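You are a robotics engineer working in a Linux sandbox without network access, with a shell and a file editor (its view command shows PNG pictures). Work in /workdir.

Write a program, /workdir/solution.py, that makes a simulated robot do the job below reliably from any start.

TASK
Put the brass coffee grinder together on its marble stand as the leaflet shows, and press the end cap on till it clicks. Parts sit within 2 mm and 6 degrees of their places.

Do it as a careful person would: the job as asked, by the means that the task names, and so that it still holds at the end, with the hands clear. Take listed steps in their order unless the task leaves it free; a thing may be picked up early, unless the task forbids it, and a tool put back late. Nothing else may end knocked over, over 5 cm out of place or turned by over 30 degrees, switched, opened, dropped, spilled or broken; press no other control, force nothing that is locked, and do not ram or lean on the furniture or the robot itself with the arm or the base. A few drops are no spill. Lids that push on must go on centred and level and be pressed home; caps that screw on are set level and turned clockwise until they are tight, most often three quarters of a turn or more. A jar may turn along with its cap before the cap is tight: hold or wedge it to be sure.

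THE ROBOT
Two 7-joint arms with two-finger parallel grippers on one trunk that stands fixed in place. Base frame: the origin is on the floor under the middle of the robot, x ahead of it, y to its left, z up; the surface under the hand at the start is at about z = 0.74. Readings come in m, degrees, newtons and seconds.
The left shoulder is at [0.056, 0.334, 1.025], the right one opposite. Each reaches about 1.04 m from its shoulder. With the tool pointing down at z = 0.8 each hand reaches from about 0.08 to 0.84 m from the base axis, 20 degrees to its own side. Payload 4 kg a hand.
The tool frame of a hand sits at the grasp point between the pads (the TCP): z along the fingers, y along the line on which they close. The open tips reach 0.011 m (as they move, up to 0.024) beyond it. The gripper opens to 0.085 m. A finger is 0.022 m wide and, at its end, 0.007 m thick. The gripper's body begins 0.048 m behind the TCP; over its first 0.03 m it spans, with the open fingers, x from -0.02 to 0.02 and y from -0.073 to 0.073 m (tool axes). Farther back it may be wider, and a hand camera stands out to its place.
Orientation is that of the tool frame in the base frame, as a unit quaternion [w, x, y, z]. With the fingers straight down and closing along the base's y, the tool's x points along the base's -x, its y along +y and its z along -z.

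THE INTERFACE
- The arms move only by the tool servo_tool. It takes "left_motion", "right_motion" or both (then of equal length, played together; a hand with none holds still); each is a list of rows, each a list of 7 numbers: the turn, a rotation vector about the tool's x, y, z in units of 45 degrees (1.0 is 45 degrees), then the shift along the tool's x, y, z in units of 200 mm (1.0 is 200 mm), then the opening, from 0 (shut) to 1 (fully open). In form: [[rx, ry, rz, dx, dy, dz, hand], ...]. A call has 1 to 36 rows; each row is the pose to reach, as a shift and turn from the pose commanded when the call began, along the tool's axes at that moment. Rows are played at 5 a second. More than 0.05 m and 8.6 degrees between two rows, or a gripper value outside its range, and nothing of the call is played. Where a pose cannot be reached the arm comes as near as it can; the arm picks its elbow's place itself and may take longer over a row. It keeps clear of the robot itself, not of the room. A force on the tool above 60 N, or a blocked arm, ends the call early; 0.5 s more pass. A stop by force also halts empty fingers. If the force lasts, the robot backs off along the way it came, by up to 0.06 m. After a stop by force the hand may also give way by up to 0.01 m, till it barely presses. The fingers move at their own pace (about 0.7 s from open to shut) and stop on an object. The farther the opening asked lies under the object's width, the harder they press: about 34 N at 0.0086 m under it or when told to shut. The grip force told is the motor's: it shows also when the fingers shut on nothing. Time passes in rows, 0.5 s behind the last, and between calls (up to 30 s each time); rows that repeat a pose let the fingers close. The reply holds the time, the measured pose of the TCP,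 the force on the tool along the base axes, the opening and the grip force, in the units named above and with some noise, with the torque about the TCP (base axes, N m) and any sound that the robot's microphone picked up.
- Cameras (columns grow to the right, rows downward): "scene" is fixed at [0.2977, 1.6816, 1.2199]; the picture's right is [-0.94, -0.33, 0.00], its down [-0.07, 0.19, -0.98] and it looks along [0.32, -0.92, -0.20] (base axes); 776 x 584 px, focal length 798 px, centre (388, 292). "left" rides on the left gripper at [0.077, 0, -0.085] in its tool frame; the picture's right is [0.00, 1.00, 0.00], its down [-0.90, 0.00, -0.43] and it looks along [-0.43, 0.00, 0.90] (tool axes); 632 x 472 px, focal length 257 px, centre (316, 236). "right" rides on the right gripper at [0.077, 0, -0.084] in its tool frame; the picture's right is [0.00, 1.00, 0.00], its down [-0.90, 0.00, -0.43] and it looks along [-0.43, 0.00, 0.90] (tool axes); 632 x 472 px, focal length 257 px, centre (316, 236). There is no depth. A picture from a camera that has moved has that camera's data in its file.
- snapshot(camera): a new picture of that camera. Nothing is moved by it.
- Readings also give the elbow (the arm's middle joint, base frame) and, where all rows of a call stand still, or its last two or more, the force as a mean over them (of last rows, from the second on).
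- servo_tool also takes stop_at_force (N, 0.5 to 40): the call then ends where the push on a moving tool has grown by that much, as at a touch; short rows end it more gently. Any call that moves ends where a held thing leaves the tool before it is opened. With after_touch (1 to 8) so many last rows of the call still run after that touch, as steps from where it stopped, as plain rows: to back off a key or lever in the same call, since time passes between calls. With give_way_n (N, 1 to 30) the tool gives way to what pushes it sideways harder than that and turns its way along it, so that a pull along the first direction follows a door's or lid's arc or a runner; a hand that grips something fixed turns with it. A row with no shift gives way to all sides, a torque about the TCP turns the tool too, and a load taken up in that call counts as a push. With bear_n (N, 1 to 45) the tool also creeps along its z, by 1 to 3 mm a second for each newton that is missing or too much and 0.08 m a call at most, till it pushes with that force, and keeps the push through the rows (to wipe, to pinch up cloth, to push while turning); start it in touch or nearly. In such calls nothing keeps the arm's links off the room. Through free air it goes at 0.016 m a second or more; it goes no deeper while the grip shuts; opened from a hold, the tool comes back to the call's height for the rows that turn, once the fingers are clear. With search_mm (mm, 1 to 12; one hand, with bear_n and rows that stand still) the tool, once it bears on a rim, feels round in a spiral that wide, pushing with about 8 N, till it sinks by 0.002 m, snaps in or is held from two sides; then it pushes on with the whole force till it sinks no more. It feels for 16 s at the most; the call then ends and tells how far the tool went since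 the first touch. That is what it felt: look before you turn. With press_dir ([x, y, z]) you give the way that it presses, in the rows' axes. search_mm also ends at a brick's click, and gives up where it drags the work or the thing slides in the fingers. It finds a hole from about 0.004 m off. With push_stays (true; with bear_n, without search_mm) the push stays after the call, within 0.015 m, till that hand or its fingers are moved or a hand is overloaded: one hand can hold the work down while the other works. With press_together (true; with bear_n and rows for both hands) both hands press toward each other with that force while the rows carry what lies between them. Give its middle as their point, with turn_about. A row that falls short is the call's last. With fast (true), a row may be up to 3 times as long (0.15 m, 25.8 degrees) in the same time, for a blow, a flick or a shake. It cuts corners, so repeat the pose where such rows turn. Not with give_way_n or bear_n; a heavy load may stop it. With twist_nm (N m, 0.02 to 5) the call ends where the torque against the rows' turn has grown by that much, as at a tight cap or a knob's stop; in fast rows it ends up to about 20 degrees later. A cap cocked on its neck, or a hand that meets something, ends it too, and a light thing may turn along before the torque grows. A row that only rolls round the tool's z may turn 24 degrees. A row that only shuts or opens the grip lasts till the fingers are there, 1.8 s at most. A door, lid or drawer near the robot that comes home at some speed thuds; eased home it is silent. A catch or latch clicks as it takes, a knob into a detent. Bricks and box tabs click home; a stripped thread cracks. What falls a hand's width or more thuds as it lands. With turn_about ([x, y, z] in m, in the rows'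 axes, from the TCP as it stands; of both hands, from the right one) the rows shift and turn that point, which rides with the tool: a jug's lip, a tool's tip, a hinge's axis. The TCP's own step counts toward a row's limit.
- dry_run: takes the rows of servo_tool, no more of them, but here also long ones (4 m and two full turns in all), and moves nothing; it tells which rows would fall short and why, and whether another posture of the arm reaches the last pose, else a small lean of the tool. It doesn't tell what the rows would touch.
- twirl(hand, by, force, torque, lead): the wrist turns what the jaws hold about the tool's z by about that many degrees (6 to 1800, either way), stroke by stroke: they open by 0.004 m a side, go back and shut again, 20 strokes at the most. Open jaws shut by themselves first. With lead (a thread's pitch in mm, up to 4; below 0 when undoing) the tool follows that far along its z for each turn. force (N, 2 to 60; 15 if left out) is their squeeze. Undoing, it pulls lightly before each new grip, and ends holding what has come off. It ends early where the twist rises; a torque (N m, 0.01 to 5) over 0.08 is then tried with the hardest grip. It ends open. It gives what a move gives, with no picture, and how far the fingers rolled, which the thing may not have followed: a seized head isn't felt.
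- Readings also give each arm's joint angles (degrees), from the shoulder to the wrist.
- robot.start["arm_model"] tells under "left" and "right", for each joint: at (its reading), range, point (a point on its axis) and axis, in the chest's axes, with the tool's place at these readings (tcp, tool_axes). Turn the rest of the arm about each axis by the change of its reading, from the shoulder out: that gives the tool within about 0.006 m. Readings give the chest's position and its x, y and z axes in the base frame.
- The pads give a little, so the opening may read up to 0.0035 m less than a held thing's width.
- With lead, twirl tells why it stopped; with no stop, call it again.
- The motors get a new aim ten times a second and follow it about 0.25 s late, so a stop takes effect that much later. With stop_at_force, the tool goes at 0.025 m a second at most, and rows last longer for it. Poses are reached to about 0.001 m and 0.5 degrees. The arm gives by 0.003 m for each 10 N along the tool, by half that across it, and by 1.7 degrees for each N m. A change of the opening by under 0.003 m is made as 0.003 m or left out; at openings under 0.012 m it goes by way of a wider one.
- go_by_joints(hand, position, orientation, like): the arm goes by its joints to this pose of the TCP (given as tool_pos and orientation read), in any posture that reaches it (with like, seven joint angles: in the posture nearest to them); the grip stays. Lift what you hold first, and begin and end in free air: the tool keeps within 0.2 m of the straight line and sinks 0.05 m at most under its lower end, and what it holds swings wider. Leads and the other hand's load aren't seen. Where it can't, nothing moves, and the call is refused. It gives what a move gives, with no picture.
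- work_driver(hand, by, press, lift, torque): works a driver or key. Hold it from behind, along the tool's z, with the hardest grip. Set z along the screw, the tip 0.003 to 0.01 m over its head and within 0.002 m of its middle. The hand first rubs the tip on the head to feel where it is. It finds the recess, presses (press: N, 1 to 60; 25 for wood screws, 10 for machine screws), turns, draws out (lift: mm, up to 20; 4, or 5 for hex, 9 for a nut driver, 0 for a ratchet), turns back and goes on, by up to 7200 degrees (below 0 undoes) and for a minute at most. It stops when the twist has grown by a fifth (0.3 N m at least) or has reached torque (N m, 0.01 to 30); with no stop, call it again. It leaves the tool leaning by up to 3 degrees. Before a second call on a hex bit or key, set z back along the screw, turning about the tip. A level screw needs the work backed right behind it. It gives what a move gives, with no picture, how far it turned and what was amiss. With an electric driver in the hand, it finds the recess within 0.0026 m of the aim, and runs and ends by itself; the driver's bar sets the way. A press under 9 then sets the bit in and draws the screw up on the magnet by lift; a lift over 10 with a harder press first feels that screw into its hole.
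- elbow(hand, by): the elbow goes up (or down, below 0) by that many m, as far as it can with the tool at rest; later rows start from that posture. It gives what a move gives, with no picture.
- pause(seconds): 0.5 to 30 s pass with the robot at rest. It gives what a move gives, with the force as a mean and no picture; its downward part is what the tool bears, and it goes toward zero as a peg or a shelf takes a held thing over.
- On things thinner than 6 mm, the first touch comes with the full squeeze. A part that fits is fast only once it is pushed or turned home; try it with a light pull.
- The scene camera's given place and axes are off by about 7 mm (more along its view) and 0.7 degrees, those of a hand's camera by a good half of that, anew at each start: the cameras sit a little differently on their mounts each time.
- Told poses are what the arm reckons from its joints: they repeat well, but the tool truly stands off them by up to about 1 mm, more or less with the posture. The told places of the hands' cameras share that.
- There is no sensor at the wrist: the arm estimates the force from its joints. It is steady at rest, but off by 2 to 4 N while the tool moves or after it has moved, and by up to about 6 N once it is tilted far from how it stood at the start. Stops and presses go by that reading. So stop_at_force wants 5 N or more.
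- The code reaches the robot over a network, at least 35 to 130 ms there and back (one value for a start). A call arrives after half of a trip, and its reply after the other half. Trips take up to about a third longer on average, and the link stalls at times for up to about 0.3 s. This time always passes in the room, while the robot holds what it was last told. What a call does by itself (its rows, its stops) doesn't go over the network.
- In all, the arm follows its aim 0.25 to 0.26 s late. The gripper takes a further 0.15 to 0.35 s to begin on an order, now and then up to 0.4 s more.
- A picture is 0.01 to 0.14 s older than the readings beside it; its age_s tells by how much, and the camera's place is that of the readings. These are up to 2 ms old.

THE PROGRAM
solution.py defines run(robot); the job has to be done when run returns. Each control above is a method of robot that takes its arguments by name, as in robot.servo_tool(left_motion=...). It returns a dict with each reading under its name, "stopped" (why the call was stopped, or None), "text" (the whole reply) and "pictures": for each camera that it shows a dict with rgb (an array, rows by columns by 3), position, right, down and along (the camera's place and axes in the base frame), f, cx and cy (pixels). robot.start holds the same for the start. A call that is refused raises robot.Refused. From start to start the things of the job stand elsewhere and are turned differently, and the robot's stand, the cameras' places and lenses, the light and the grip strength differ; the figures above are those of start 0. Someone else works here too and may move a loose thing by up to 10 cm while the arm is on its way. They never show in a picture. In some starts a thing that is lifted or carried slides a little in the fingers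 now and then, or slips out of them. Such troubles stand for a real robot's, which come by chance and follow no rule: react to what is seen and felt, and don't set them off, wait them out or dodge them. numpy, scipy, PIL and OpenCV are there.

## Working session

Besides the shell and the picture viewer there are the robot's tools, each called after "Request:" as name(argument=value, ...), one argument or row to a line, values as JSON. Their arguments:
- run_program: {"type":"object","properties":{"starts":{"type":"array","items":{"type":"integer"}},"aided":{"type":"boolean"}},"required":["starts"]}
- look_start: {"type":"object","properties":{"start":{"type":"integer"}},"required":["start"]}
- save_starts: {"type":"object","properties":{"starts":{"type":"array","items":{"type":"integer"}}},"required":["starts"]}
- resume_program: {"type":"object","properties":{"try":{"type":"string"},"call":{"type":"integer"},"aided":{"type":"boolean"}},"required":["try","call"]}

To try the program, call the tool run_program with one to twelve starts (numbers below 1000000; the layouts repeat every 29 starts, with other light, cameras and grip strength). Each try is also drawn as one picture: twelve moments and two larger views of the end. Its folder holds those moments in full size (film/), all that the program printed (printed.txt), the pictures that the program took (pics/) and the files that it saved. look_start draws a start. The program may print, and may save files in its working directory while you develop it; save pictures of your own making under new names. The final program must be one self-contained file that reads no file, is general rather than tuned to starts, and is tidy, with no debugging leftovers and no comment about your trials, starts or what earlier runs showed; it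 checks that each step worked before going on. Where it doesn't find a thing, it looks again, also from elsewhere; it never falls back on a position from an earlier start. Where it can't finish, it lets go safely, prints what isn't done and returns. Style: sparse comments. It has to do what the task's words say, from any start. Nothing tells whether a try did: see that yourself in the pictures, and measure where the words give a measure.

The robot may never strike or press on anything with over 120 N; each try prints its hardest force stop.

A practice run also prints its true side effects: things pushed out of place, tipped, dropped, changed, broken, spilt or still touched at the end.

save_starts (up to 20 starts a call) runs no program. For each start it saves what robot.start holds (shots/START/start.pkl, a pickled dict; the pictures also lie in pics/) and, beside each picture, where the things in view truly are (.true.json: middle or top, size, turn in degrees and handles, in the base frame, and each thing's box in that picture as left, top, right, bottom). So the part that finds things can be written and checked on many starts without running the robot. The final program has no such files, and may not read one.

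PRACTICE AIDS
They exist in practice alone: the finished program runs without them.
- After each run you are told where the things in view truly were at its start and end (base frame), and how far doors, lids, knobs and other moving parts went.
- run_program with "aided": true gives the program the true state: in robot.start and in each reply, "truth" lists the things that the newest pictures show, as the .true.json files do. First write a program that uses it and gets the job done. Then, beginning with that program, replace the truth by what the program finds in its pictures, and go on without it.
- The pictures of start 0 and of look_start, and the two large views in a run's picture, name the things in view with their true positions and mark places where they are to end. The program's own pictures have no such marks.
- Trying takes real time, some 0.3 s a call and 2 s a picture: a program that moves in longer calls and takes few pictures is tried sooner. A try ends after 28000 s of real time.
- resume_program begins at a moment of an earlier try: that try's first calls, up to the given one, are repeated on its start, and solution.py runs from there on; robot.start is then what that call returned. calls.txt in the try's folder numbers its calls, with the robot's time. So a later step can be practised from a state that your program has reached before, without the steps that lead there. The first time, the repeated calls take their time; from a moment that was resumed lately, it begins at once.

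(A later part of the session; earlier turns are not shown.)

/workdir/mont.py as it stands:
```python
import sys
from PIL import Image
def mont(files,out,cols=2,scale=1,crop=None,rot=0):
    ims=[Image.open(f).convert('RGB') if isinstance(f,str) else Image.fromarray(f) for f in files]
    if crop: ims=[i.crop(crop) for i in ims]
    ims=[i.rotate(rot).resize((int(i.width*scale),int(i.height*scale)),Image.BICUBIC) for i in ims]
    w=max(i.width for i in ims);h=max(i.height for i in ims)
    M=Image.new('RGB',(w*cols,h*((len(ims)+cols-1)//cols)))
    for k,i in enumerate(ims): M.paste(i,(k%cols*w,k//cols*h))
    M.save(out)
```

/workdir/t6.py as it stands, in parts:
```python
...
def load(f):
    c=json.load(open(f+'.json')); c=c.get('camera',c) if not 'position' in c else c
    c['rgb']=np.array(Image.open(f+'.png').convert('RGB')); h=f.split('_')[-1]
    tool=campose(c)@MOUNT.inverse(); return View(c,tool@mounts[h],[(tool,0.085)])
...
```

```bash
cd /workdir && cat src/i_find.py src/d_parts.py
```

```text
SEARCH_ORDER = [STAND, CUP, BARREL, BLACK, COPPER, RING, LID, CRANK, SPINDLE, COLLAR, CAP]
SWEEPS = {"left": (0.5, 0.32, 0.14), "right": (-0.54, -0.37, -0.2, -0.03)}
FAINT, LIKELY, SURE = 0.22, 0.55, 0.8


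def mosaic(views, points, mix):
    """The mean of what the views show at the points, and how many of them do."""
    total = sum(sample(view.paint(mix), view.project(points)) for view in views)
    return total[..., 0] / (total[..., 1] + 0.01), total[..., 1]


def best_of(options):
    return max(options, key=lambda option: option[0], default=(0, None))


class Finder(Planner):
    """Finds the things on the table."""

    def overview(self, arm, ys, x=0.6):
        views, arm.opening = [], 0 if arm.held else FULL_OPEN
        for y in ys:
            tool = Pose([x, y, 0.99], leaning(-80 * arm.side, 0))
            if self.gap(tool, FULL_OPEN, self.obstacles()) < 0.028:
                tool = tool + 0.04 * EZ
            self.travel(arm, tool)
            views.append(self.look(arm))
        return views

    def survey(self):
        """Passes each camera over its half of the table, calibrates it and finds what is there."""
        self.clutter, views = grid((300, 700, 0), 20) + [0.65, 0, TABLE + 0.165], []
        for k, arm in enumerate(self.arms):
            own = self.overview(arm, SWEEPS[arm.name])
            arm.mount = calibrate(own)
            for view in own:
                view.camera = view.hands[k][0] @ arm.mount
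            views += own
            self.park(arm)
        self.things[BOARD] = self.find_board(views)
        self.things[HOLDER] = self.things[BOARD] @ HOLDER_ON_BOARD
        for shape in SEARCH_ORDER:
            self.search(views, shape)
        self.clutter = self.find_clutter(views)

    def find_board(self, views):
        pose, shifts = Pose([0.68, 0, TABLE]), grid((130, 200, 0), 2.5)
        outline = BOARD.outline(EZ, 0.03)
        outline, scores = outline[outline[:, 2] > BOARD.height - MM], 0
        for k, sign in itertools.product((0, 1), (-1, 1)):
            edge = outline[np.isclose(outline[:, k] * sign, BOARD.boxes[1][0, k])]
            scores += sweep(views, pose.to_world(edge[:, :3]), edge[:, 3:6], shifts, 1.0)
        return fit(views, BOARD, pose + shifts[scores.argmax()], freedom([3, 3, 0], 0, 1))

    def find_clutter(self, views):
        """Points on the leaflet, which leans back behind the board, and on coloured packets beside it."""
        wall = grid((0, 420, 130), 20) + [0.165, 0, 0.13]
        wall[:, 0] += 0.38 * wall[:, 2]
        points = self.table_grid()
        tops = points + 0.022 * EZ
        vivid = mosaic(views, tops, dict(vivid=1))[0] > 0.6
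        vivid = cv2.morphologyEx(vivid.astype(np.uint8), cv2.MORPH_OPEN, np.ones((3, 3))) > 0
        tops = tops[vivid & (points[..., 2] == TABLE) & (points[..., 1] < self.things[BOARD].p[1])][::2]
        for shape, pose in self.occluders():
            tops = tops[np.linalg.norm(flat(tops - pose.to_world(shape.middle)), axis=1) > shape.reach + 0.02]
        return np.vstack([self.things[BOARD].to_world(wall), tops])

    def table_grid(self):
        """Places on and around the board."""
        x, y = np.meshgrid(np.arange(-0.33, 0.21, 0.004), np.arange(-0.6, 0.52, 0.004), indexing="ij")
        points = self.things[BOARD].to_world(np.dstack([x, y, 0 * x]))
        points[..., 2] = self.floor(points)
        return points

    def likely_spots(self, views, shape, near, reach):
        """The places that are most of the part's colour and not taken by something else."""
        points = self.table_grid() + min(shape.height / 2, shape.radius) * EZ
        paint, seen = mosaic(views, points, shape.patches[0][0])
        seen, size = np.minimum(seen, 1), shape.radius / 0.004 * (1.2 if shape is CRANK else 0.6)
        inner, outer = (cv2.GaussianBlur(paint * seen, (0, 0), s) / (cv2.GaussianBlur(seen, (0, 0), s) + 0.05)
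                        for s in (size, 2.5 * size))
        heat = inner - outer
        if shape is STAND:
            around = toward(np.arange(0, 360, 20))
            rims = np.vstack([around * 0.061, around * 0.0245]) + 0.015 * EZ
            heat = 0.2 * heat + sweep(views, rims, np.cross(EZ, flat(rims)) * 20, points, 2.0)
        peaks = (heat == cv2.dilate(heat, np.ones((9, 9)))) & (heat > 0.02) & (seen > 0.5)
        peaks &= np.linalg.norm(flat(points - near), axis=2) < reach
        spots = points[peaks][np.argsort(-heat[peaks])]
        return [spot for spot in spots[:40] if not self.taken(shape, spot)][:10]

    def taken(self, shape, point):
        others = [] if shape is STAND else self.occluders(shape, HOLDER)
        return any(box_gap(pose.to_local(point[None]), *other.boxes) < 4 * MM for other, pose in others)

    def board_edge(self, point):
        """How far a point is inside the board's nearest edge, and the way out over it."""
        board = self.things[BOARD]
        local = board.to_local(point)[:2]
        inside = BOARD.boxes[1][0, :2] - np.abs(local)
        k = inside.argmin()
        return inside[k], np.sign(local[k]) * board.R[:, k]

    def stances(self, shape, spot):
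        """The ways a part can stand, lean on the board's edge or lie at a spot, in groups."""
        def resting(R, floor=None):
            pose = Pose(spot - R @ shape.middle, R)
            hull = pose.to_world(shape.hull)
            return pose + -(hull[:, 2] - (floor or self.floor(hull))).min() * EZ

        inside, outward = self.board_edge(spot)
        floors = [TABLE, TABLE + BOARD.height] if abs(inside) < 0.012 else [self.floor(spot)]
        yaws = np.arange(-180, 180, 7.5 if shape in (CRANK, SPINDLE) else 15)
        upright = spin(EZ, yaws if shape is CRANK else [0])
        rolls = {CRANK: (90, -90), SPINDLE: (94,)}.get(shape, (90,))
        groups = [[resting(R, floor) for R in upright for floor in floors if shape is not SPINDLE]]
        if -np.abs(shape.hull[:, :2]).max() - 0.012 < inside < 0.008 and shape is not SPINDLE:
            tilts = (12,) if shape in (CRANK, STAND) else (12, 24, 36, 48)
            groups.append([resting(spin(np.cross(EZ, outward), tilt) @ R) for R in upright for tilt in tilts])
        if shape is not STAND:
            groups.append([resting(spin(EZ, yaw) @ spin(EX, roll), self.floor(spot)) for yaw in yaws for roll in rolls])
        if shape not in (STAND, SPINDLE, COLLAR):
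            over = spin(EY, -14 * (shape is CRANK)) @ spin(EX, 180)
            groups.append([resting(R @ over, self.floor(spot)) for R in upright])
        return groups

    def snap(self, views, shape, pose, shifts):
        """Fits a part near a pose; returns a score and the pose."""
        others = [other for other in self.occluders(shape) if np.linalg.norm(other[1].p - pose.p) < 0.15]
        scores = slide(views, [(shape, pose)], shifts, others) + 0.5 * contrast(views, shape, pose, shifts)
        pose = pose + shifts[scores.argmax()]
        if min(pose.tilt, 180 - pose.tilt) < 0.1:
            pose = fit(views, shape, pose, freedom([3, 3, 0.1], 0, 8 * (shape is CRANK)), others)
        else:
            pose = fit(views, shape, pose, freedom(3, 6, 8), others)
            foot = shape.hull[(shape.hull @ pose.R[2]).argmin()]
            sight, over = pose.to_world(foot) - views[0].camera.p, pose.to_world(foot)[2] - TABLE
            over -= BOARD.height * (over > BOARD.height / 2)
            if abs(over) < 5 * MM:
                pose = fit(views, shape, pose + -sight * over / sight[2], freedom([3, 3, 0.1], 4, 4), others, (2, 1.5), foot)
        return likeness(views, shape, pose, others), pose

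    def identify(self, views, shape, spot):
        """The best fitting stance of the part about a spot: score and pose."""
        views = [view for view in views if in_sight(view, spot[None])[0]]
        views, found = sorted(views, key=lambda view: np.linalg.norm(view.camera.p - spot))[:3], []
        for k, group in enumerate(self.stances(shape, spot) if views else []):
            tried = []
            for pose in group:
                shifts = grid((16, 16, 0), 4) if shape.radius > 0.02 else grid((6, 6, 0), 3)
                if shape in (CRANK, SPINDLE):
                    along = flat(pose.R @ shape.middle if shape is SPINDLE else pose.R[:, 0] * shape.middle[0])
                    shifts = np.vstack([shifts + t * along for t in np.linspace(-1, 1, 7)])
                scores = contrast(views, shape, pose, shifts)
                tried.append((scores.max(), pose + shifts[scores.argmax()]))
            for colours, pose in sorted(tried, key=lambda option: -option[0])[:4]:
                if colours > 0.05:
                    score, pose = self.snap(views, shape, pose, grid((5, 5, 0), 1))
                    found.append((score - 0.04 * (k > 0) - 0.03 * (pose.tilt > 120), pose))
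        return best_of(found)

    def search(self, views, shape, near=np.zeros(3), reach=9.0, enough=LIKELY):
        """Looks for a part in the views, and notes it if it is there."""
        found = []
        if shape is SPINDLE and shape not in self.dropped:
            score, pose = self.snap(views, shape, self.things[HOLDER], grid((8, 8, 0), 1))
            found.append((score + 0.6 * (score > FAINT), pose))
        for k, spot in enumerate(self.likely_spots(views, shape, near, reach)):
            if best_of(found)[0] > SURE + 0.15 * (k < 3 and shape is not SPINDLE):
                break
            score, pose = self.identify(views, shape, spot)
            if pose and not self.taken(shape, pose.to_world(shape.middle)):
                found.append((score, pose))
        score, pose = best_of(found)
        self.note('search', shape.name, [(round(float(s), 2), p.to_world(shape.middle)) for s, p in found])
        if score > enough:
            self.remember(shape, pose)

    def confirm(self, shape, arm):
        """Takes a close look at a part; returns its pose, or None where it is gone."""
        views, last = [self.look(arm)], self.things[shape]
        score, pose = self.snap(views, shape, last, grid((6, 6, 0), 1))
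        self.note('confirm', shape.name, round(score, 2), (pose.p - last.p) * 1000, round(pose.tilt))
        self.forget(shape)
        score += 0.35 * (shape is SPINDLE)
        if score < SURE:
            self.search(views, shape, last.p, 0.15, max(score + 0.1, LIKELY))
        if shape not in self.things and score > LIKELY:
            self.remember(shape, pose)
        return self.things.get(shape)

    def locate(self, shape):
        """Where the part is; if that isn't known, it looks again from ever more places."""
        for attempt, x in enumerate((0.6, 0.6, 0.5, 0.68)):
            if shape in self.things:
                break
            near, views = self.last_seen.get(shape, np.array([0.6, 0, 0])), []
            for arm in self.arms:
                ys = np.array(SWEEPS[arm.name]) + 0.04 * (attempt - 1) * arm.side
                if attempt == 0:
                    ys = near[1] + arm.side * np.array([0.1, -0.02]) if near[1] * arm.side > 0 else []
                try:
                    views += self.overview(arm, ys, x)
                except Trouble as trouble:
                    print("Looking from elsewhere:", trouble)
            if views:
                self.search(views, shape, near, 9.0 if attempt else 0.16, LIKELY if attempt else SURE - 0.1)
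        if shape not in self.things:
            raise Trouble(f"the {shape.name} is nowhere to be seen")
        return self.things[shape]
WALL = 22.65


def bearing_solids(bore):
    rim = Lathe([(16, 0), (18.2, 0), (19.2, 1), (19.2, 6), (WALL, 6), (WALL, 12), (19.2, 12), (19.2, 15.2),
                 (18.4, 16), (16, 16)])
    return rim, Lathe([(bore, 0), (7.5, 0), (7.5, 16), (bore + 1.4, 16), (bore, 14.6)])


STAND = Shape("marble stand", Lathe(
    [(0, 0), (62, 0), (62, 27), (59.5, 30), (25.3, 30), (23.4, 28), (23.4, 12), (0, 12)]), paint=dict(white=1))
CUP = Shape("cup", Lathe(
    [(0, 0), (21, 0), (WALL, 2.5), (WALL, 50), (20, 50), (20, 3), (0, 3)], painted=[(WALL, 23.5), (WALL, 44.5)]),
    paint=dict(gold=0.8, blue=1.2), mark=(dict(blue=0.4), 35, 15))
BLACK = Shape("black bearing", *bearing_solids(3.6), paint=dict(dark=1.4))
SPINDLE = Shape("spindle", Lathe([(0, 0), (1.8, 0), (3, 1.2), (3, 14), (13, 14), (6, 34), (4, 35), (0, 35)]), Lathe(
    [(0, 35), (4, 35), (4, 126), (2.5, 126), (2.5, 147.2), (1.8, 148), (0, 148)]),
    Block((-2.8, -2.8, 126), (2.8, 2.8, 138.5)), paint=dict(dark=2.2, grey=0.5))
RING = Shape("burr ring", Lathe(
    [(20, 0), (WALL, 0), (WALL, 18), (18.8, 18), (18.8, 24), (14.5, 24), (10.5, 18), (14.5, 3.5), (20, 3.5)]),
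    paint=dict(grey=0.9, dark=0.8))
BARREL = Shape("barrel", Lathe([(20, 0), (WALL, 0), (WALL, 62), (20, 62)]),
               paint=dict(gold=0.9, blue=-2), mark=(dict(light=0.4), 27, 35))
COPPER = Shape("copper bearing", *bearing_solids(4.6), paint=dict(copper=1.2))
LID = Shape("lid", Lathe(
    [(20, 0), (WALL, 0), (WALL, 4.5), (20.4, 10.6), (14.9, 15.5), (8, 19.2), (8, 21), (4.5, 21), (4.5, 15),
     (20, 6)]), paint=dict(gold=1, blue=-2))
COLLAR = Shape("red collar", Lathe([(5.7, 0), (9.2, 0), (9.2, 8), (5.7, 8), (4.5, 6.8), (4.5, 1.2)]),
               paint=dict(red=1.2))
CRANK = Shape("crank", Lathe([(3.1, 0), (8.9, 0), (8.9, 12), (3.1, 12)]), Block((7, -5, 0.5), (72, 5, 3)),
              Lathe([(0, 3), (5, 3), (8, 9.6), (8, 24.2), (4.5, 29), (0, 29)], at=(65, 0, 0)),
              paint=dict(gold=0.9), tip=dict(dark=0.8))
CAP = Shape("end cap", Lathe([(2.6, 0), (7.6, 0), (7.6, 13), (3.8, 18), (0, 18), (0, 10), (2.6, 10)]),
            paint=dict(dark=1.5))
ORDER = [STAND, CUP, BLACK, SPINDLE, RING, BARREL, COPPER, LID, COLLAR, CRANK, CAP]
BOARD = Shape("board", Block((-165, -415, 0), (165, 415, 12)))
HOLDER = Shape("holder", Lathe([(3.5, 0), (16, 0), (16, 15), (3.5, 15)]))
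HOLDER_ON_BOARD = Pose([-0.015, -0.16, BOARD.height])
TABLE = 0.74
FULL_OPEN = 0.085


class Grip:
    """A place to hold a part by, in mm: its width over a band of heights, on an axis at x.

    period: after how many degrees the part looks the same; 0 for a round one.
    """

    def __init__(self, part, width, band, x=0, period=0):
        self.part, self.period = part, period
        self.width, self.band, self.at = width * MM, np.array(band) * MM, x * MM * EX
        self.wide = min(FULL_OPEN, self.width + 0.026)


class Step(Grip):
    """How a part is held on its way and where it goes. Seats and entries count from the stand's foot.

    lowest: how far down the part the pads may reach; guides: what it slides on or into, each with the
    height at which its foot enters; drop: how far over its seat it is let go; lean: the best for the hand.
    """

    def __init__(self, part, width, band, lowest, seat, guides, drop=0.5, period=0, lean=30):
        super().__init__(part, width, band, period=period)
        self.lowest, self.seat, self.drop, self.lean = lowest * MM, seat * MM, drop * MM, lean
        self.guides = [(guide, entry * MM) for guide, entry in guides]


TIP, SQUARE = (SPINDLE, 206), 194 * MM
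STEPS = [
    Step(CUP, 46, (24, 50), 20, 12, [(STAND, 30)]),
    Step(BLACK, 46, (6, 12), 4.5, 56, [(CUP, 62)], drop=2),
    Step(SPINDLE, 8, (70, 110), 60, 58, [(BLACK, 72)], period=90, lean=45),
    Step(RING, 46, (0, 18), 1.5, 68, [(BLACK, 72)]),
    Step(BARREL, 46, (20, 58), 10, 86, [(RING, 92)], lean=45),
    Step(COPPER, 46, (6, 12), 4.5, 142, [TIP, (BARREL, 148)], drop=2),
    Step(LID, 46, (0, 4.5), -0.1, 154, [TIP, (COPPER, 158)], lean=0),
    Step(COLLAR, 18.6, (0, 8), 1, 175, [TIP]),
    Step(CRANK, 18, (0, 12), 1, 184, [TIP], period=360),
    Step(CAP, 15.6, (0, 13), 5.5, 197, [TIP], drop=0, lean=0)]
SPARE_GRIPS = {SPINDLE: Grip(SPINDLE, 8, (38, 58)), CRANK: Grip(CRANK, 16, (10, 24), x=65, period=360)}

# Straight edges of one open finger and the palm, in the tool frame
FINGER_EDGES = np.array([
    [[-11, 42.5, 7.5], [-11, 42.5, -25.5]], [[6.6, 42.5, 11], [-4.6, 42.5, 11]],
    [[9.47, 42.83, 9.25], [9.72, 49.45, 9.03]], [[11, 48.75, 5.8], [11, 48.88, -25.2]],
    [[11, 43.7, 6.3], [11, 43.7, -25.3]], [[11, 44.7, -26.45], [11, 48.9, -26.5]],
    [[16.66, 28.71, -49.53], [17.2, 19.45, -60.34]], [[17.05, 37.7, -57.06], [16.96, 30.33, -65.72]],
    [[10.11, 8.02, -48.29], [10.19, 14.97, -48.32]], [[10.3, 0.6, -50.29], [10.13, 5.81, -48.84]],
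    [[11.84, 73.19, -42.65], [11.91, 71.8, -53.08]]]) * MM
MOUNT = Pose([0.0768, 0, -0.0845], spin(EY, -25.46) @ spin(EZ, 90))


def fingertip(width):
    """How far the pads reach beyond the TCP at this opening."""
    return np.sqrt(0.0572 ** 2 - (width / 2 - 0.005) ** 2) - 0.0322


def hand_boxes(width):
    """The hand as boxes in the tool frame (centres, half sizes); the first two are the pads."""
    y, z = width / 2 / MM, fingertip(width) / MM
    finger = [(-11, 11, y, y + 7, z - 37.5, z), (-8, 8, y + 7, y + 13, z - 38, z - 4),
              (-19.5, 19.5, y + 1, y + 16, z - 52, z - 37), (-14, 14, y + 10, y + 32, z - 60, z - 38),
              (-19.5, 19.5, 0.5 * y + 3, 0.7 * y + 42, -92, z - 52)]
    boxes = [b for x0, x1, y0, y1, z0, z1 in finger for b in ((x0, x1, y0, y1, z0, z1), (x0, x1, -y1, -y0, z0, z1))]
    boxes += [(-11, 11, -30, 30, -70, -48), (-19.5, 19.5, -40, 40, -100, -66), (-38, 38, -38, 38, -200, -100),
              (-45, 45, -45, 45, -330, -200), (-53, -30, -18, 18, -119, -83), (30, 76, -46, 46, -166, -140),
              (30, 70, -5, 5, -124, -100), (66, 97, -12, 12, -113, -82)]
    boxes = np.array(boxes).reshape(-1, 3, 2) * MM
    return boxes.mean(2), (boxes[..., 1] - boxes[..., 0]) / 2
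```

```bash
cd /workdir && python summ.py '020_*'; ls runs | tail -12; grep -v "^\[.*\]   \(mouth\|held\|moved\| push\)" runs/020_start1/notes.txt | cut -c1-200 | head -90
```

```text
start0 drag drag |cup L30 a2>1 |blac R0 a2>2 |spin L60 a3>8 P13/29.8N >-1 |burr L45 a3>1 |barr L60 a2>1 |copp L30 a4>2 |lid L0 a5>0 |red L0 !slip L30 a2>1 |cran L0 a3>1 yaw-90 |end R0 !slip R90 !slip L75 R105 REFUSED !go_by_joints was refused: it found no way there; nothing moved a2>2 P5/20.5N >0
start1 |topp R30 !there is no place to put the black bearing down !there is no place to put the black bearing down !there is no place to put the black bearing down |topp !there is no place to put the black bearing down !there is no place to put the black bearing down !there is no place to put the black bearing down |cup REFUSED !go_by_joints was refused: it found no way there; nothing moved REFUSED !go_by_joints was refused: it found no way there; nothing moved !grasp !grasp L30 a2>-0 |blac L60 a3>2 |spin R60 a2>9 P13/N >-1 yaw-130 |burr L45 a3>0 |barr L60 a3>1 |copp L30 a4>3 |lid R0 a4>-0 |red L30 a3>0 |cran L15 e1 e2 e3 e4 a3>4 P1/2.6N >-1 yaw-93 |end R0 a3>0 P7/22.8N >-1
start15 drag |topp L30 |topp R60 !there is no place to put the barrel down !there is no place to put the barrel down !there is no place to put the barrel down |cup L30 a3>0 |blac R30 a2>2 |spin R60 a3>9 P14/27.8N >-0 yaw-72 |burr L165 a3>1 |barr R60 e1 a2>2 P8/19.7N >-0 |copp L30 a6>2 |lid R0 a5>0 |red L30 a2>1 |cran L45 REFUSED !go_by_joints was refused: it found no way there; nothing moved e1 a2>0 yaw-78 yaw-92 |end R0 a3>0 P6/17.3N >-1
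start18 |topp L30 !there is no place to put the crank down !there is no place to put the crank down !there is no place to put the crank down |topp !slip R0 |topp L30 !slip L15 !there is no place to put the copper bearing down !there is no place to put the copper bearing down |cup !grasp !grasp L30 a2>0 |blac R30 a3>3 |spin R60 a2>8 P17/42.8N >-1 |burr L45 a2>1 |barr R60 e1 e2 e3 a2>1 |copp L90 a5>3 |lid R0 a6>0 |red L30 a3>0 |cran !the crank cannot be gripped where it lies !the crank cannot be gripped where it lies !the crank cannot be gripped where it lies !the crank cannot be gripped where it lies !the crank cannot be gripped where it lies !the crank cannot be gripped where it lies !the crank cannot be gripped where it lies !the crank cannot be gripped where it lies !the crank cannot be gripped where it lies !the crank cannot be gripped where it lies !the crank cannot be gripped where it lies !the crank cannot be gripped where it lies !the crank could not be fitted
start20 |topp L30 !there is no place to put the copper bearing down !there is no place to put the copper bearing down !there is no place to put the copper bearing down |topp !there is no place to put the copper bearing down !there is no place to put the copper bearing down !there is no place to put the copper bearing down |topp |cup L30 a3>2 |blac L45 a3>3 |spin L60 a3>9 P17/31.6N >-1 |burr L45 a2>1 |barr R60 a3>1 |copp L105 L0 L75 REFUSED !go_by_joints was refused: it found no way there; nothing moved a5>3 |lid R0 a6>1 |red L15 a3>1 |cran L30 REFUSED !go_by_joints was refused: it found no way there; nothing moved a2>1 yaw-89 |end R0 !grasp R0 R15 a3>2 P5/12.9N >-0
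start23 |topp L30 |topp L60 !there is no place to put the spindle down !there is no place to put the spindle down !there is no place to put the spindle down |cup !grasp !grasp !there is no place to put the spindle down !grasp !grasp !there is no place to put the spindle down !grasp
start5 |cup L30 a3>2 |blac R0 a2>1 |spin L60 a2>9 P15/N >-0 |burr L45 a3>1 |barr R60 a3>-0 |copp L30 !slip L15 a4>3 |lid R15 a5>1 |red L30 a2>0 |cran L45 REFUSED !go_by_joints was refused: it found no way there; nothing moved a3>1 yaw-90 |end R15 a2>1 >1 P8/18.5N
start7 |cup L30 a3>1 |blac R0 a3>2 |spin L60 a2>8 P13/34.6N >-1 |burr L45 a2>0 |barr R60 a3>1 |copp L30 a5>3 |lid R0 a5>0 |red L45 a2>0 |cran *L120 a3>1 yaw-90 |end R0 a3>0 P6/15.3N >-1
018_start7
018_start8
019_start5
019_start6
020_start0
020_start1
020_start15
020_start18
020_start20
020_start23
020_start5
020_start7
[6 17s] park left
[15 29s] park right
[16 32s] search marble stand [(1.02, [539, -189, 767])]
[16 32s] search cup [(0.58, [487, -62, 765]), (1.17, [563, 84, 777])]
[16 32s] search barrel [(1.04, [487, -62, 771])]
[16 32s] search black bearing [(0.92, [738, -378, 760]), (0.42, [742, 194, 760]), (0.29, [342, 353, 763])]
[16 32s] search copper bearing [(0.91, [750, 64, 760]), (0.14, [574, 451, 763]), (0.25, [489, 446, 763])]
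[16 32s] search burr ring [(0.53, [782, -610, 752]), (0.81, [743, 198, 764]), (0.2, [553, -608, 752])]
[16 32s] search lid [(1.07, [523, -313, 763])]
[16 32s] search crank [(0.46, [903, -520, 750]), (0.83, [601, 358, 766]), (0.83, [601, 358, 766])]
[16 32s] search spindle [(1.51, [670, -185, 826])]
[16 32s] search red collar [(1.17, [454, 225, 744])]
[16 32s] search end cap [(1.02, [727, -218, 761])]
[16 32s] stress {'black': 180, 'lid': 180, 'skew': 40}
[16 32s] ===== topple black bearing
[16 32s] POSE black bearing tilt 0 true 0 [0.  0.2 0. ]
[16 32s] plan black bearing right True 30 [ -32.   53.  -25.   76.  -11.   40. -109.]
[19 52s] confirm black bearing 0.98 [ 0.6  0.4 -0. ] 0
[24 59s] hold 0.56 [-0.2 -0.1  0.8] [-0.   0.3 -0. ]
[24 59s] side [0.617, 0.471]
[24 59s] handover right 135 [ -15.   30.  -25.  100.  -72.   62. -137.] [-31.  26. -25.  98. -64.  78. -91.]
[28 66s] hold 0.51 [-0.3  0.   0.1] [-0.1 -0.6  0.1]
[32 74s] offered 0.47 [-1.2 -1.2  0.4]
[39 83s] hold 0.53 [-0.1 -0.1  0.1] [ 0.1 -0.   0.1]
[39 83s] TROUBLE there is no place to put the black bearing down
[39 83s] TROUBLE there is no place to put the black bearing down
[39 83s] TROUBLE there is no place to put the black bearing down
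[39 83s] ===== topple lid
[39 83s] TROUBLE there is no place to put the black bearing down
[39 83s] TROUBLE there is no place to put the black bearing down
[39 83s] TROUBLE there is no place to put the black bearing down
[39 83s] ===== cup
[39 83s] handover left 30 [ -12.   60.  -25.   84.  -74.   95. -129.] [-32.  77. -55.  69. -44.  89. -85.]
[39 83s]   refused go_by_joints it found no way there; nothing moved
[39 83s] TROUBLE go_by_joints was refused: it found no way there; nothing moved
[41 90s] hold 0.54 [ 0.1  0.  -0.1] [ 0.1 -0.1  0.1]
[42 92s]   refused go_by_joints it found no way there; nothing moved
[42 92s] TROUBLE go_by_joints was refused: it found no way there; nothing moved
[45 97s] offered 0.48 [ 0.4 -0.2 -0. ]
[48 102s] grasp 0.000699230502200451 0.0
[50 106s] TROUBLE the fingers did not close on the cup
[50 106s] handover left 30 [ -12.   60.  -25.   84.  -74.   95. -129.] [-32.  77. -55.  69. -44.  89. -85.]
[52 108s] hold 0.57 [ 0.  0. -0.] [-0. -0. -0.]
[55 112s] offered 0.48 [ 0.3 -0.3  0.1]
[58 118s] grasp 0.0006072346963728549 0.0
[60 121s] TROUBLE the fingers did not close on the cup
[64 126s] hold 0.55 [-0. -0.  0.] [ 0.1 -0.   0.1]
[67 134s] POSE cup tilt 0 true 0 [ 0.1  0.5 -0. ]
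[67 134s] plan cup left True 30 [ -4.  55. -25.  67.  -9.  70. -69.]
[71 138s] confirm cup 1.35 [-0.3 -0.5 -0. ] 0
[76 145s] hold 0.56 [-0.7 -0.   0.8] [ 0.  -0.4 -0. ]
[82 155s] hold 0.51 [-0.   0.   0.1] [-0.   0.2  0. ]
[88 158s] align marble stand [0.7 0.8 7.2] 0.4
[92 160s] align marble stand [-0.   0.3  3.8] 0.1
[94 163s] entered 0 -4.5 [-0.8 -0.   0.3]
[96 165s] lowered -0.1 [ 2.  -1.   2.9]
[101 168s]   inspect 2 0.57 [ 0.5 -0.7 -0.7] 0.6 -0.3
[101 168s] TRUE grinder cup [0. 0.] z 0 tilt 0 yaw -125.0
[101 168s] ===== black bearing
[101 168s] POSE black bearing tilt 90 true 90 [ 0.8 -0.8  0.5]
[101 168s] plan black bearing left True 60 [  45.   69.  -25.   38.   55.   90. -144.]
[107 176s] confirm black bearing 0.87 [-0.8  0.2 -0.8] 90
[115 183s] hold 0.66 [-1.1 -0.   1.9] [-0.1 -1.9  0.1]
[115 183s] side [0.669, 0.349]
[122 194s] hold 0.49 [ 0.8 -0.1 -0.5] [ 0.   2.5 -0. ]
[128 197s] align cup [-0.  -0.4  7.1] 0.1
[134 200s] align cup [0.2 1.4 4.6] 0.3
[138 202s] align cup [ 0.1 -0.1  3.3] 0.1
[140 204s] entered 0 -3.5 [ 0.3 -0.4  0.4]
[142 205s] lowered 2.2 [ 2.6 -0.7  0.7]
[147 209s]   inspect 2 0.54 [ 0.1 -0.5 -0.3] 0.6 -60.2
[147 209s] TRUE black bearing [0. 0.] z 0 tilt 0 yaw 5.0
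[147 209s] ===== spindle
[147 209s] POSE spindle tilt 0 true 0 [ 0.   0.1 -1. ]
[147 209s] plan spindle right True 60 [-19.  80. -25.  25. -30. 103. -67.]
[151 215s] confirm spindle 0.84 [-0.8  2.6  0. ] 0
[157 222s] hold 0.55 [-0.2  0.2 -0.7] [-0.  -0.1  0.2]
[163 234s] hold 0.57 [ 0.   0.  -0.3] [0.  0.2 0. ]
[169 237s] align black bearing [-0.9 -1.6  6.6] 0.6
[173 239s] align black bearing [-0.3  0.2  4.6] 0.2
[175 242s] entered 0 -4.8 [ 0.1 -0.2 -0.9]
[177 243s]   reply servo_tool stopped in row 4 (right hand): the force on the tool changed by as much as was asked; the commanded pose now lies on the row's line, as far along as the tool got [("right
[178 244s] lowered 9.1 [-1.8 -0.9  0.1]
[206 263s]    eased [  0.8   1.9 -10.3] [-1.4 -1.8  3. ]
[206 263s] pushed -1.1 [-1.4 -1.8  3. ]
[211 266s]   inspect 2 0.62 [ 0.4 -0.  -0.3] 0.1 0.0
[211 266s] TRUE burr spindle [1. 0.] z 0 tilt 0 yaw -130.0
[211 266s] ===== burr ring
[211 266s] POSE burr ring tilt 0 true 0 [-0.2  0.1 -0. ]
[211 266s] plan burr ring left True 45 [-23.  64. -25.  63. -28.  55. -77.]
```

```bash
cd /workdir && awk '/===== crank/,0' runs/020_start1/notes.txt | cut -c1-220; ls runs/020_start1; 
```

```text
[432 490s] ===== crank
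[432 490s] POSE crank tilt 0 true 0 [ 0.1 -0.5  0.5]
[432 490s] plan crank left True 15 [-15.  63. -25.  46.  17.  89. -23.]
[435 498s] confirm crank 1.12 [-0.9  0.7 -0. ] 0
[440 504s] hold 0.61 [-1.2  0.1  1.6] [-0.4 -0.2 -0.7]
[445 518s] hold 0.62 [-0.7 -0.1  1.1] [ 0.  -0.7 -0.1]
[450 521s]   mouth [ 2.  -1.7 -0.3] 0.45 [-0.2  0.3 -0. ]
[451 521s]   mouth [ 2.7  0.  -0.3] 0.39 [-0.2 -0.2 -0. ]
[451 521s]   held 0.58 [0.  1.9 1.6]
[451 521s] align spindle [-0.9  2.9  9.8] 0.9
[455 524s]   moved [-0.3 -0.8 -0.7]
[456 524s]   mouth [ 1. -1.  0.] 0.46 [-0.3  0.2 -0. ]
[457 524s]   mouth [ 2.  -0.3  0.3] 0.41 [-0. -0. -0.]
[457 524s]   held 0.61 [-0.1  1.2  1. ]
[457 524s] align spindle [ 0.7 -0.1  4. ] 0.4
[461 527s]   moved [ 0.4 -0.2 -0.4]
[462 527s]   mouth [ 1.3 -1.   0. ] 0.45 [-0.2  0.4 -0. ]
[463 527s]   mouth [ 2.  -0.3  0.3] 0.4 [-0. -0. -0.]
[463 527s]   held 0.61 [-0.1 -0.2 -0.3]
[463 527s] align spindle [-0.2 -0.8  3.3] 0.3
[467 530s]   moved [-0.2  0.6 -0. ]
[469 532s] entered 0 -3.8 [ 0.5 -0.2  0.7]
[471 534s] entered 0 0.2 [-0.2 -0.6  4.7]
[477 538s] entered 1 -0.0 [-0.1 -0.2  4.5]
[483 543s]   reply servo_tool stopped in row 5 (left hand): the force on the tool changed by as much as was asked; the commanded pose now lies on the row's line, as far along as the tool got [("left joints allow a turn a
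[484 544s] entered 2 -0.4 [-0.3 -0.6  4.1]
[490 549s]   reply servo_tool stopped in row 5 (left hand): the force on the tool changed by as much as was asked; the commanded pose now lies on the row's line, as far along as the tool got [("left joints allow a turn a
[491 550s] entered 3 -0.4 [ 0.2 -0.9  4.1]
[497 556s] entered 4 -4.6 [-0.1  0.2 -0.1]
[499 558s] lowered 4.2 [1.2 0.3 5.6]
[501 560s]    push [-0.1 -0.5 -5.2] [0.8 1.  2.6]
[503 561s]    eased [-0.4 -1.  -5.2] [1.6 1.5 5.6]
[503 561s] pushed -1.0 [1.6 1.5 5.6]
[508 565s]   inspect 2 0.65 [ 0.2  0.  -0.9] 1.8 -92.8
[508 565s] TRUE grinder crank [  1. -33.] z -3 tilt 2 yaw -93.0
[508 565s] ===== end cap
[508 565s] POSE end cap tilt 0 true 0 [-0.4  0.1 -0. ]
[508 565s] plan end cap right True 0 [  2.  63. -25.  41.  23.  79. -78.]
[508 565s] park left
[512 576s] confirm end cap 0.84 [ 0.1  0.  -0. ] 0
[517 582s] hold 0.56 [-1.5  0.   0.8] [-0.  -2.8 -0. ]
[523 591s] hold 0.56 [ 0.   0.1 -0.2] [-0.1  1.7 -0. ]
[528 594s]   mouth [ 1.7  0.3 -0.3] 0.44 [ 0. -0. -0.]
[529 594s]   mouth [ 1.3 -1.7 -0.3] 0.5 [ 0.1 -0.  -0. ]
[529 594s]   held 0.52 [-0.1  0.3 -0.7]
[529 594s] align spindle [-2.1 -0.3  7. ] 1.8
[533 597s]   moved [-0.5  0.1  0.5]
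[534 597s]   mouth [2.  0.  0.3] 0.45 [ 0.  -0.1 -0. ]
[535 597s]   mouth [ 1.7 -1.   0.3] 0.49 [ 0.1  0.  -0. ]
[535 597s]   held 0.49 [ 0.1 -0.6  1.2]
[535 597s] align spindle [-0.7 -0.1  5. ] 1.0
[539 600s]   moved [-0.6 -0.9 -0.1]
[540 600s]   mouth [1.3 0.  0. ] 0.44 [-0.1 -0.  -0. ]
[541 600s]   mouth [ 1.7 -0.7  0.7] 0.49 [ 0.1 -0.   0. ]
[541 600s]   held 0.45 [-0.1  0.2 -0.5]
[541 600s] align spindle [ 0.2 -0.6  3.8] 0.5
[545 602s]   moved [-0.4  0.3 -0.3]
[547 604s] entered 0 -3.6 [ 0.1 -0.3  0.9]
[549 606s] lowered 0.5 [-0.7 -1.6  3.6]
[551 607s]    push [ 0.3  0.2 -0.1] [-1.2 -1.7  7.6]
[553 608s]    push [ 0.2  0.  -0.1] [-1.  -1.2 10.8]
[555 610s]    push [ 0.4  0.1 -0.2] [-1.1 -1.2 13.6]
[557 611s]    push [ 0.7  0.3 -0.2] [-1.5 -1.2 15.3]
[559 612s]    push [-0.2  0.1 -0.3] [-0.5 -1.9 17.7]
[561 614s]    push [ 0.1  0.  -0.4] [-1.  -1.8 21.1]
[563 615s]   reply servo_tool None [("right joints allow a turn about the tool's z of", [130.0, -320.0]), ('heard', 'snap')]
[563 615s]    push [ 0.4  0.  -1.4] [-1.  -1.7 22.8]
[565 617s]    eased [ 0.5 -0.1 -1.3] [ 0.1 -1.5  3.8]
[565 617s] pushed -0.8 [ 0.1 -1.5  3.8]
[570 620s]   inspect 2 0.6 [ 0.  -0.5 -1.5] 0.4 -14.6
[570 620s] TRUE end cap [2. 0.] z -0 tilt 0 yaw 22.0
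[570 620s] park left
[571 624s] park right
calls.txt
film
film.png
log.pkl
notes.txt
pics
printed.txt
solution.py
```

```bash
cd /workdir && grep -v "^\[.*\]   \(mouth\|held\|moved\| push\)" runs/020_start18/notes.txt | cut -c1-200 | sed -n 14,60p;  awk '/===== crank/,0' runs/020_start18/notes.txt | cut -c1-220 | head -20
```

```text
[16 42s] stress {'crank': 180, 'end': 60, 'copper': 180}
[16 42s] ===== topple crank
[16 42s] POSE crank tilt 0 true 0 [-0.4 -1.4  0.5]
[16 42s] plan crank left True 30 [  4.  70. -25.  35.  22. 107.  -4.]
[19 62s] confirm crank 0.99 [-0.2  0.7 -0. ] 0
[24 68s] hold 0.55 [-0.3 -0.1  0.5] [-0.4  1.9 -1.1]
[24 68s] handover left 135 [-18.  39. -25. 102. -75.  72. -91.] [-31.  39. -25.  89. -64.  87. -94.]
[26 76s] hold 0.53 [-0.5 -0.1  0.8] [ 0.4 -2.2  0.3]
[30 84s] offered 0.55 [ 0.3  2.3 -0. ]
[36 93s] hold 0.54 [ 0.  -0.   0.4] [ 0.1 -0.9 -0. ]
[36 93s] TROUBLE there is no place to put the crank down
[36 93s] TROUBLE there is no place to put the crank down
[36 93s] TROUBLE there is no place to put the crank down
[36 93s] ===== topple end cap
[37 100s]   reply go_by_joints stopped (right hand): the held thing left the tool; the commanded pose is now the measured one [('heard', 'thud, thud')]
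[38 102s] TROUBLE the crank slipped out of the fingers
[38 102s] POSE end cap tilt 0 true 0 [ 0.2 -0.5 -0. ]
[38 102s] plan end cap right True 0 [ -16.   67.  -25.   33.   23.   83. -132.]
[42 113s] confirm end cap 0.78 [-0.3 -0.  -0. ] 0
[42 113s] search end cap [(0.78, [741, -457, 761]), (0.28, [799, -553, 748]), (0.26, [755, -560, 748]), (0.15, [765, -484, 761]), (0.43, [830, -483, 760]), (0.37, [805, -483, 760]), (0.4, [740, -559, 
[47 120s] hold 0.57 [-0.8  0.   1.1] [-0.  -2.2 -0. ]
[51 130s] hold 0.53 [ 0.  -0.  -0.1] [-0.   0.9  0. ]
[54 137s] ===== topple copper bearing
[54 137s] POSE copper bearing tilt 0 true 0 [ 0.6 -0.9  0. ]
[54 137s] plan copper bearing left True 30 [ -2.  56. -25.  69. -11.  51. -95.]
[57 143s] confirm copper bearing 1.03 [-1.2  0.4 -0. ] 0
[62 149s] hold 0.53 [-0.8  0.1  0.7] [0. 1. 0.]
[62 149s] side [0.589, 0.47]
[62 149s] handover left 135 [-11.  38. -25.  81. -54.  77.  19.] [-21.  40. -25.  67. -49.  93. -64.]
[63 152s]   reply go_by_joints stopped (left hand): the held thing left the tool; the commanded pose is now the measured one []
[64 154s] TROUBLE the copper bearing slipped out of the fingers
[69 161s] search copper bearing [(0.65, [648, 33, 760])]
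[85 185s] search copper bearing [(0.86, [649, 33, 760]), (0.22, [585, 419, 763]), (0.29, [477, 420, 763])]
[85 185s] POSE copper bearing tilt 0 true 0 [ 0.5 -1.3  0. ]
[85 185s] plan copper bearing left True 15 [ 11.  63. -25.  44.   8.  77. -85.]
[85 185s] park right
[89 197s] confirm copper bearing 1.02 [-1.  -0.2  0. ] 0
[94 204s] hold 0.53 [-0.   0.1  0.4] [0.2 0.7 0. ]
[94 204s] side [0.537, 0.483]
[94 204s] handover left 135 [ -14.   24.  -25.  104.  -72.   55. -154.] [-31.  18. -25. 103. -64.  73. -59.]
[96 212s] hold 0.46 [ 0.3 -0.  -0.4] [-0.1  0.4 -0. ]
[100 219s] offered 0.41 [1.  1.4 0.7]
[107 228s] hold 0.5 [-0.4 -0.1 -0.9] [0.1 1.8 0.1]
[107 228s] TROUBLE there is no place to put the copper bearing down
[107 228s] TROUBLE there is no place to put the copper bearing down
[107 228s] ===== cup
[107 228s] handover right 30 [-17.  33. -25. 102. -73.  67. -91.] [ -31.   32.  -25.   94.  -63.   81. -135.]
[536 643s] ===== crank
[541 650s] search crank []
[557 668s] search crank [(0.57, [900, -591, 750]), (0.13, [555, 60, 767]), (0.33, [634, 448, 750]), (0.38, [329, -152, 749]), (0.23, [885, 426, 754]), (0.16, [593, -176, 766]), (0.24, [563, -35, 767]), (0.21, [515, 443, 
[557 668s] POSE crank tilt 84 true 87 [ 556.4 -455.1    0.6]
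[557 668s] TROUBLE the crank cannot be gripped where it lies
[557 668s] POSE crank tilt 84 true 87 [ 556.4 -455.1    0.6]
[557 668s] TROUBLE the crank cannot be gripped where it lies
[557 668s] POSE crank tilt 84 true 87 [ 556.4 -455.1    0.6]
[557 668s] TROUBLE the crank cannot be gripped where it lies
[557 668s] POSE crank tilt 84 true 87 [ 556.4 -455.1    0.6]
[557 668s] TROUBLE the crank cannot be gripped where it lies
[557 668s] POSE crank tilt 84 true 87 [ 556.4 -455.1    0.6]
[557 668s] TROUBLE the crank cannot be gripped where it lies
[557 668s] POSE crank tilt 84 true 87 [ 556.4 -455.1    0.6]
[557 668s] TROUBLE the crank cannot be gripped where it lies
[557 668s] POSE crank tilt 84 true 87 [ 556.4 -455.1    0.6]
[557 668s] TROUBLE the crank cannot be gripped where it lies
[557 668s] POSE crank tilt 84 true 87 [ 556.4 -455.1    0.6]
[557 668s] TROUBLE the crank cannot be gripped where it lies
[557 668s] POSE crank tilt 84 true 87 [ 556.4 -455.1    0.6]
```

```bash
cd /workdir && cat dev.py | head -60; python - <<'P'
import pickle,glob
for d in sorted(glob.glob('runs/0[12]*_start*')):
    try: L=pickle.load(open(d+'/log.pkl','rb'))
    except Exception as e: continue
    out=[]
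    for e in L:
        t=e['truth'].get('grinder crank'); s=e['truth'].get('burr spindle')
        if t and t['centre'][2]>0.92 and ('crank' in e['placed'] or 'inspect' in e['tag']):
            v=(e['tag'][-1][:4],t['yaw'],s and s['yaw'])
            if not out or out[-1]!=v: out.append(v)
    if out: print(d[5:],out)
P
```

```text
import pickle,glob,json,time,sys
for f in sorted(glob.glob('/workdir/src/[a-z]_*.py')): exec(compile(open(f).read(),f,'exec'))
from mont import mont
np.set_printoptions(precision=2,suppress=True,linewidth=170)
def start(s): return pickle.load(open(f'/workdir/shots/{s}/start.pkl','rb'))
def quatR(q): return Rotation.from_quat([q[1],q[2],q[3],q[0]]).as_matrix()
def campose(c): 
    return Pose(c['position'],Rotation.from_matrix(np.array([c['right'],c['down'],c['along']]).T).as_matrix())
NAMES=dict(zip(['marble stand','grinder cup','black bearing','burr spindle','burr ring','grinder barrel','copper bearing','domed lid','red collar','grinder crank','end cap'],ORDER))
def overlay(view,items,scale=4,pad=12,others=(),gamma=0.7,size=None,box=None):
    P=[visible_outline(view,s,p,[o for o in others if o[0] is not s],2.0) for s,p in items]
    uv=np.vstack([view.project(p[0]) for p in P]); w=np.hstack([p[2] for p in P])
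    if len(uv)==0: return np.zeros((10,10,3),np.uint8)
    lo=np.maximum(0,uv.min(0)-pad).astype(int); hi=np.minimum(view.rgb.shape[1::-1],uv.max(0)+pad).astype(int)
    if box is not None: lo,hi=np.array(box[:2]),np.array(box[2:])
    if size: scale=size/max(hi-lo)
    im=cv2.resize((255*(view.rgb[lo[1]:hi[1],lo[0]:hi[0]]/255)**gamma).astype(np.uint8),None,fx=scale,fy=scale,interpolation=cv2.INTER_CUBIC)
    for u,ww in zip(uv,w): cv2.circle(im,tuple(np.round(((u-lo+0.5)*scale-0.5)*16).astype(int)),12,(0,255,0) if ww>0.6 else (255,0,255),-1,cv2.LINE_8,4)
    return im
def label(im,t):
    im=np.ascontiguousarray(im); cv2.putText(im,t,(2,12),0,0.42,(0,0,0),3); cv2.putText(im,t,(2,12),0,0.42,(255,255,255),1); return im
SHAPES={s.name:s for s in ORDER+[BOARD,HOLDER]}
def logof(run): 
    f=glob.glob(f'/workdir/runs/{run:03d}_*/log.pkl')[0]; return pickle.load(open(f,'rb'))
def viewof(l):
    rgb=cv2.imdecode(l['png'],1)
    return View(dict(rgb=rgb,f=l['f'],cx=316,cy=236),Pose(*l['cam']),[(Pose(p,R),w) for p,R,w in l['hands']])
def itemsof(l):
    it={SHAPES[n]:Pose(*p) for n,p in l['things'].items()}
    for a,n,p,R in l['held']: it[SHAPES[n]]=Pose(*l['hands'][a=='right'][:2])@Pose(p,R)
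    return it
def listing(log):
    for l in log: print(l['n'],l['arm'],l['tag'],[(h[1],(h[2]*1000).round(1),np.degrees(h[3][:,2]).round(1)) for h in l['held']])
def logat(path): return pickle.load(open(f'/workdir/runs/{path}/log.pkl','rb'))
def crop(v,point,r,size=450,gamma=0.7):
    u,w=v.project(np.array(point)); k=size/(2*r*257/v.camera.to_local(np.array(point))[2])
    im=cv2.warpAffine(v.rgb,np.array([[k,0,size/2-k*u],[0,k,size/2-k*w]]),(size,size),flags=cv2.INTER_CUBIC)
    return (255*(im/255)**gamma).astype(np.uint8)
012_start20 [('conf', -91.0, -90.0), ('meas', -90.0, -90.0), ('comp', -90.0, -90.0), ('let_', -89.0, -89.0)]
016_start1 [('insp', -90.0, -90.0), ('conf', -90.0, -90.0), ('meas', -90.0, -90.0), ('comp', -90.0, -90.0), ('insp', -90.0, -90.0)]
016_start18 [('insp', -82.0, -82.0), ('conf', -82.0, -82.0), ('meas', -82.0, -82.0), ('comp', -82.0, -82.0), ('meas', -82.0, -82.0), ('comp', -82.0, -82.0), ('meas', -82.0, -82.0), ('comp', -82.0, -82.0), ('insp', -82.0, -82.0)]
016_start2 [('insp', -90.0, -90.0), ('conf', -90.0, -90.0), ('meas', -90.0, -90.0), ('comp', -90.0, -90.0), ('insp', -91.0, -91.0)]
016_start3 [('insp', -90.0, -90.0), ('conf', -90.0, -90.0), ('meas', -90.0, -90.0), ('comp', -90.0, -90.0), ('meas', -90.0, -90.0), ('comp', -90.0, -90.0), ('meas', -90.0, -90.0), ('conf', -90.0, -90.0), ('meas', -90.0, -90.0), ('comp', -90.0, -90.0), ('insp', -90.0, -90.0)]
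016_start5 [('insp', -91.0, -91.0), ('conf', -91.0, -91.0), ('meas', -91.0, -91.0), ('comp', -91.0, -91.0), ('meas', -91.0, -91.0), ('comp', -91.0, -91.0), ('meas', -91.0, -91.0), ('comp', -91.0, -91.0), ('meas', -91.0, -91.0), ('comp', -91.0, -91.0), ('meas', -91.0, -91.0), ('comp', -91.0, -91.0), ('insp', -91.0, -91.0)]
017_start16 [('insp', -90.0, -90.0), ('conf', -90.0, -90.0), ('meas', -90.0, -90.0), ('comp', -90.0, -90.0), ('insp', -90.0, -90.0)]
017_start21 [('insp', -90.0, -90.0), ('conf', -90.0, -90.0), ('meas', -90.0, -90.0), ('comp', -90.0, -90.0), ('insp', -90.0, -90.0)]
017_start26 [('insp', -90.0, -90.0), ('conf', -90.0, -90.0), ('meas', -90.0, -90.0), ('comp', -90.0, -90.0), ('insp', -90.0, -90.0)]
017_start4 [('insp', -90.0, -90.0), ('conf', -90.0, -90.0), ('meas', -90.0, -90.0), ('comp', -90.0, -90.0), ('insp', -90.0, -90.0)]
017_start6 [('insp', -89.0, -89.0), ('conf', -89.0, -89.0), ('meas', -89.0, -89.0), ('comp', -89.0, -89.0), ('insp', -89.0, -89.0)]
018_start1 [('insp', -109.0, -110.0), ('insp', -112.0, -112.0), ('insp', -90.0, -90.0), ('conf', -90.0, -90.0), ('meas', -90.0, -90.0), ('comp', -90.0, -90.0), ('insp', -90.0, -90.0)]
018_start15 [('insp', -82.0, -82.0), ('insp', -91.0, -91.0), ('conf', -91.0, -91.0), ('meas', -91.0, -91.0), ('comp', -91.0, -91.0), ('insp', -90.0, -91.0)]
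018_start8 [('insp', -90.0, -90.0), ('conf', -90.0, -90.0), ('meas', -90.0, -90.0), ('comp', -90.0, -90.0), ('insp', -90.0, -90.0)]
020_start0 [('insp', -90.0, -90.0), ('conf', -90.0, -90.0), ('meas', -90.0, -90.0), ('over', -90.0, -90.0), ('conf', -90.0, -90.0), ('meas', -90.0, -90.0), ('over', -90.0, -90.0), ('conf', -90.0, -90.0), ('meas', -90.0, -90.0), ('comp', -90.0, -90.0), ('insp', -90.0, -90.0)]
020_start1 [('insp', -93.0, -99.0), ('conf', -93.0, -99.0), ('meas', -94.0, -99.0), ('comp', -94.0, -99.0), ('insp', -99.0, -99.0)]
020_start15 [('insp', -78.0, -78.0), ('insp', -92.0, -93.0), ('conf', -92.0, -93.0), ('meas', -92.0, -93.0), ('comp', -92.0, -93.0), ('insp', -92.0, -93.0)]
020_start20 [('insp', -89.0, -89.0), ('conf', -89.0, -89.0), ('meas', -89.0, -89.0), ('comp', -89.0, -89.0), ('insp', -89.0, -89.0)]
020_start5 [('insp', -90.0, -90.0), ('conf', -90.0, -90.0), ('meas', -90.0, -90.0), ('comp', -90.0, -90.0), ('insp', -90.0, -90.0)]
020_start7 [('insp', -90.0, -90.0), ('conf', -90.0, -90.0), ('meas', -90.0, -90.0), ('comp', -90.0, -90.0), ('insp', -90.0, -90.0)]
```

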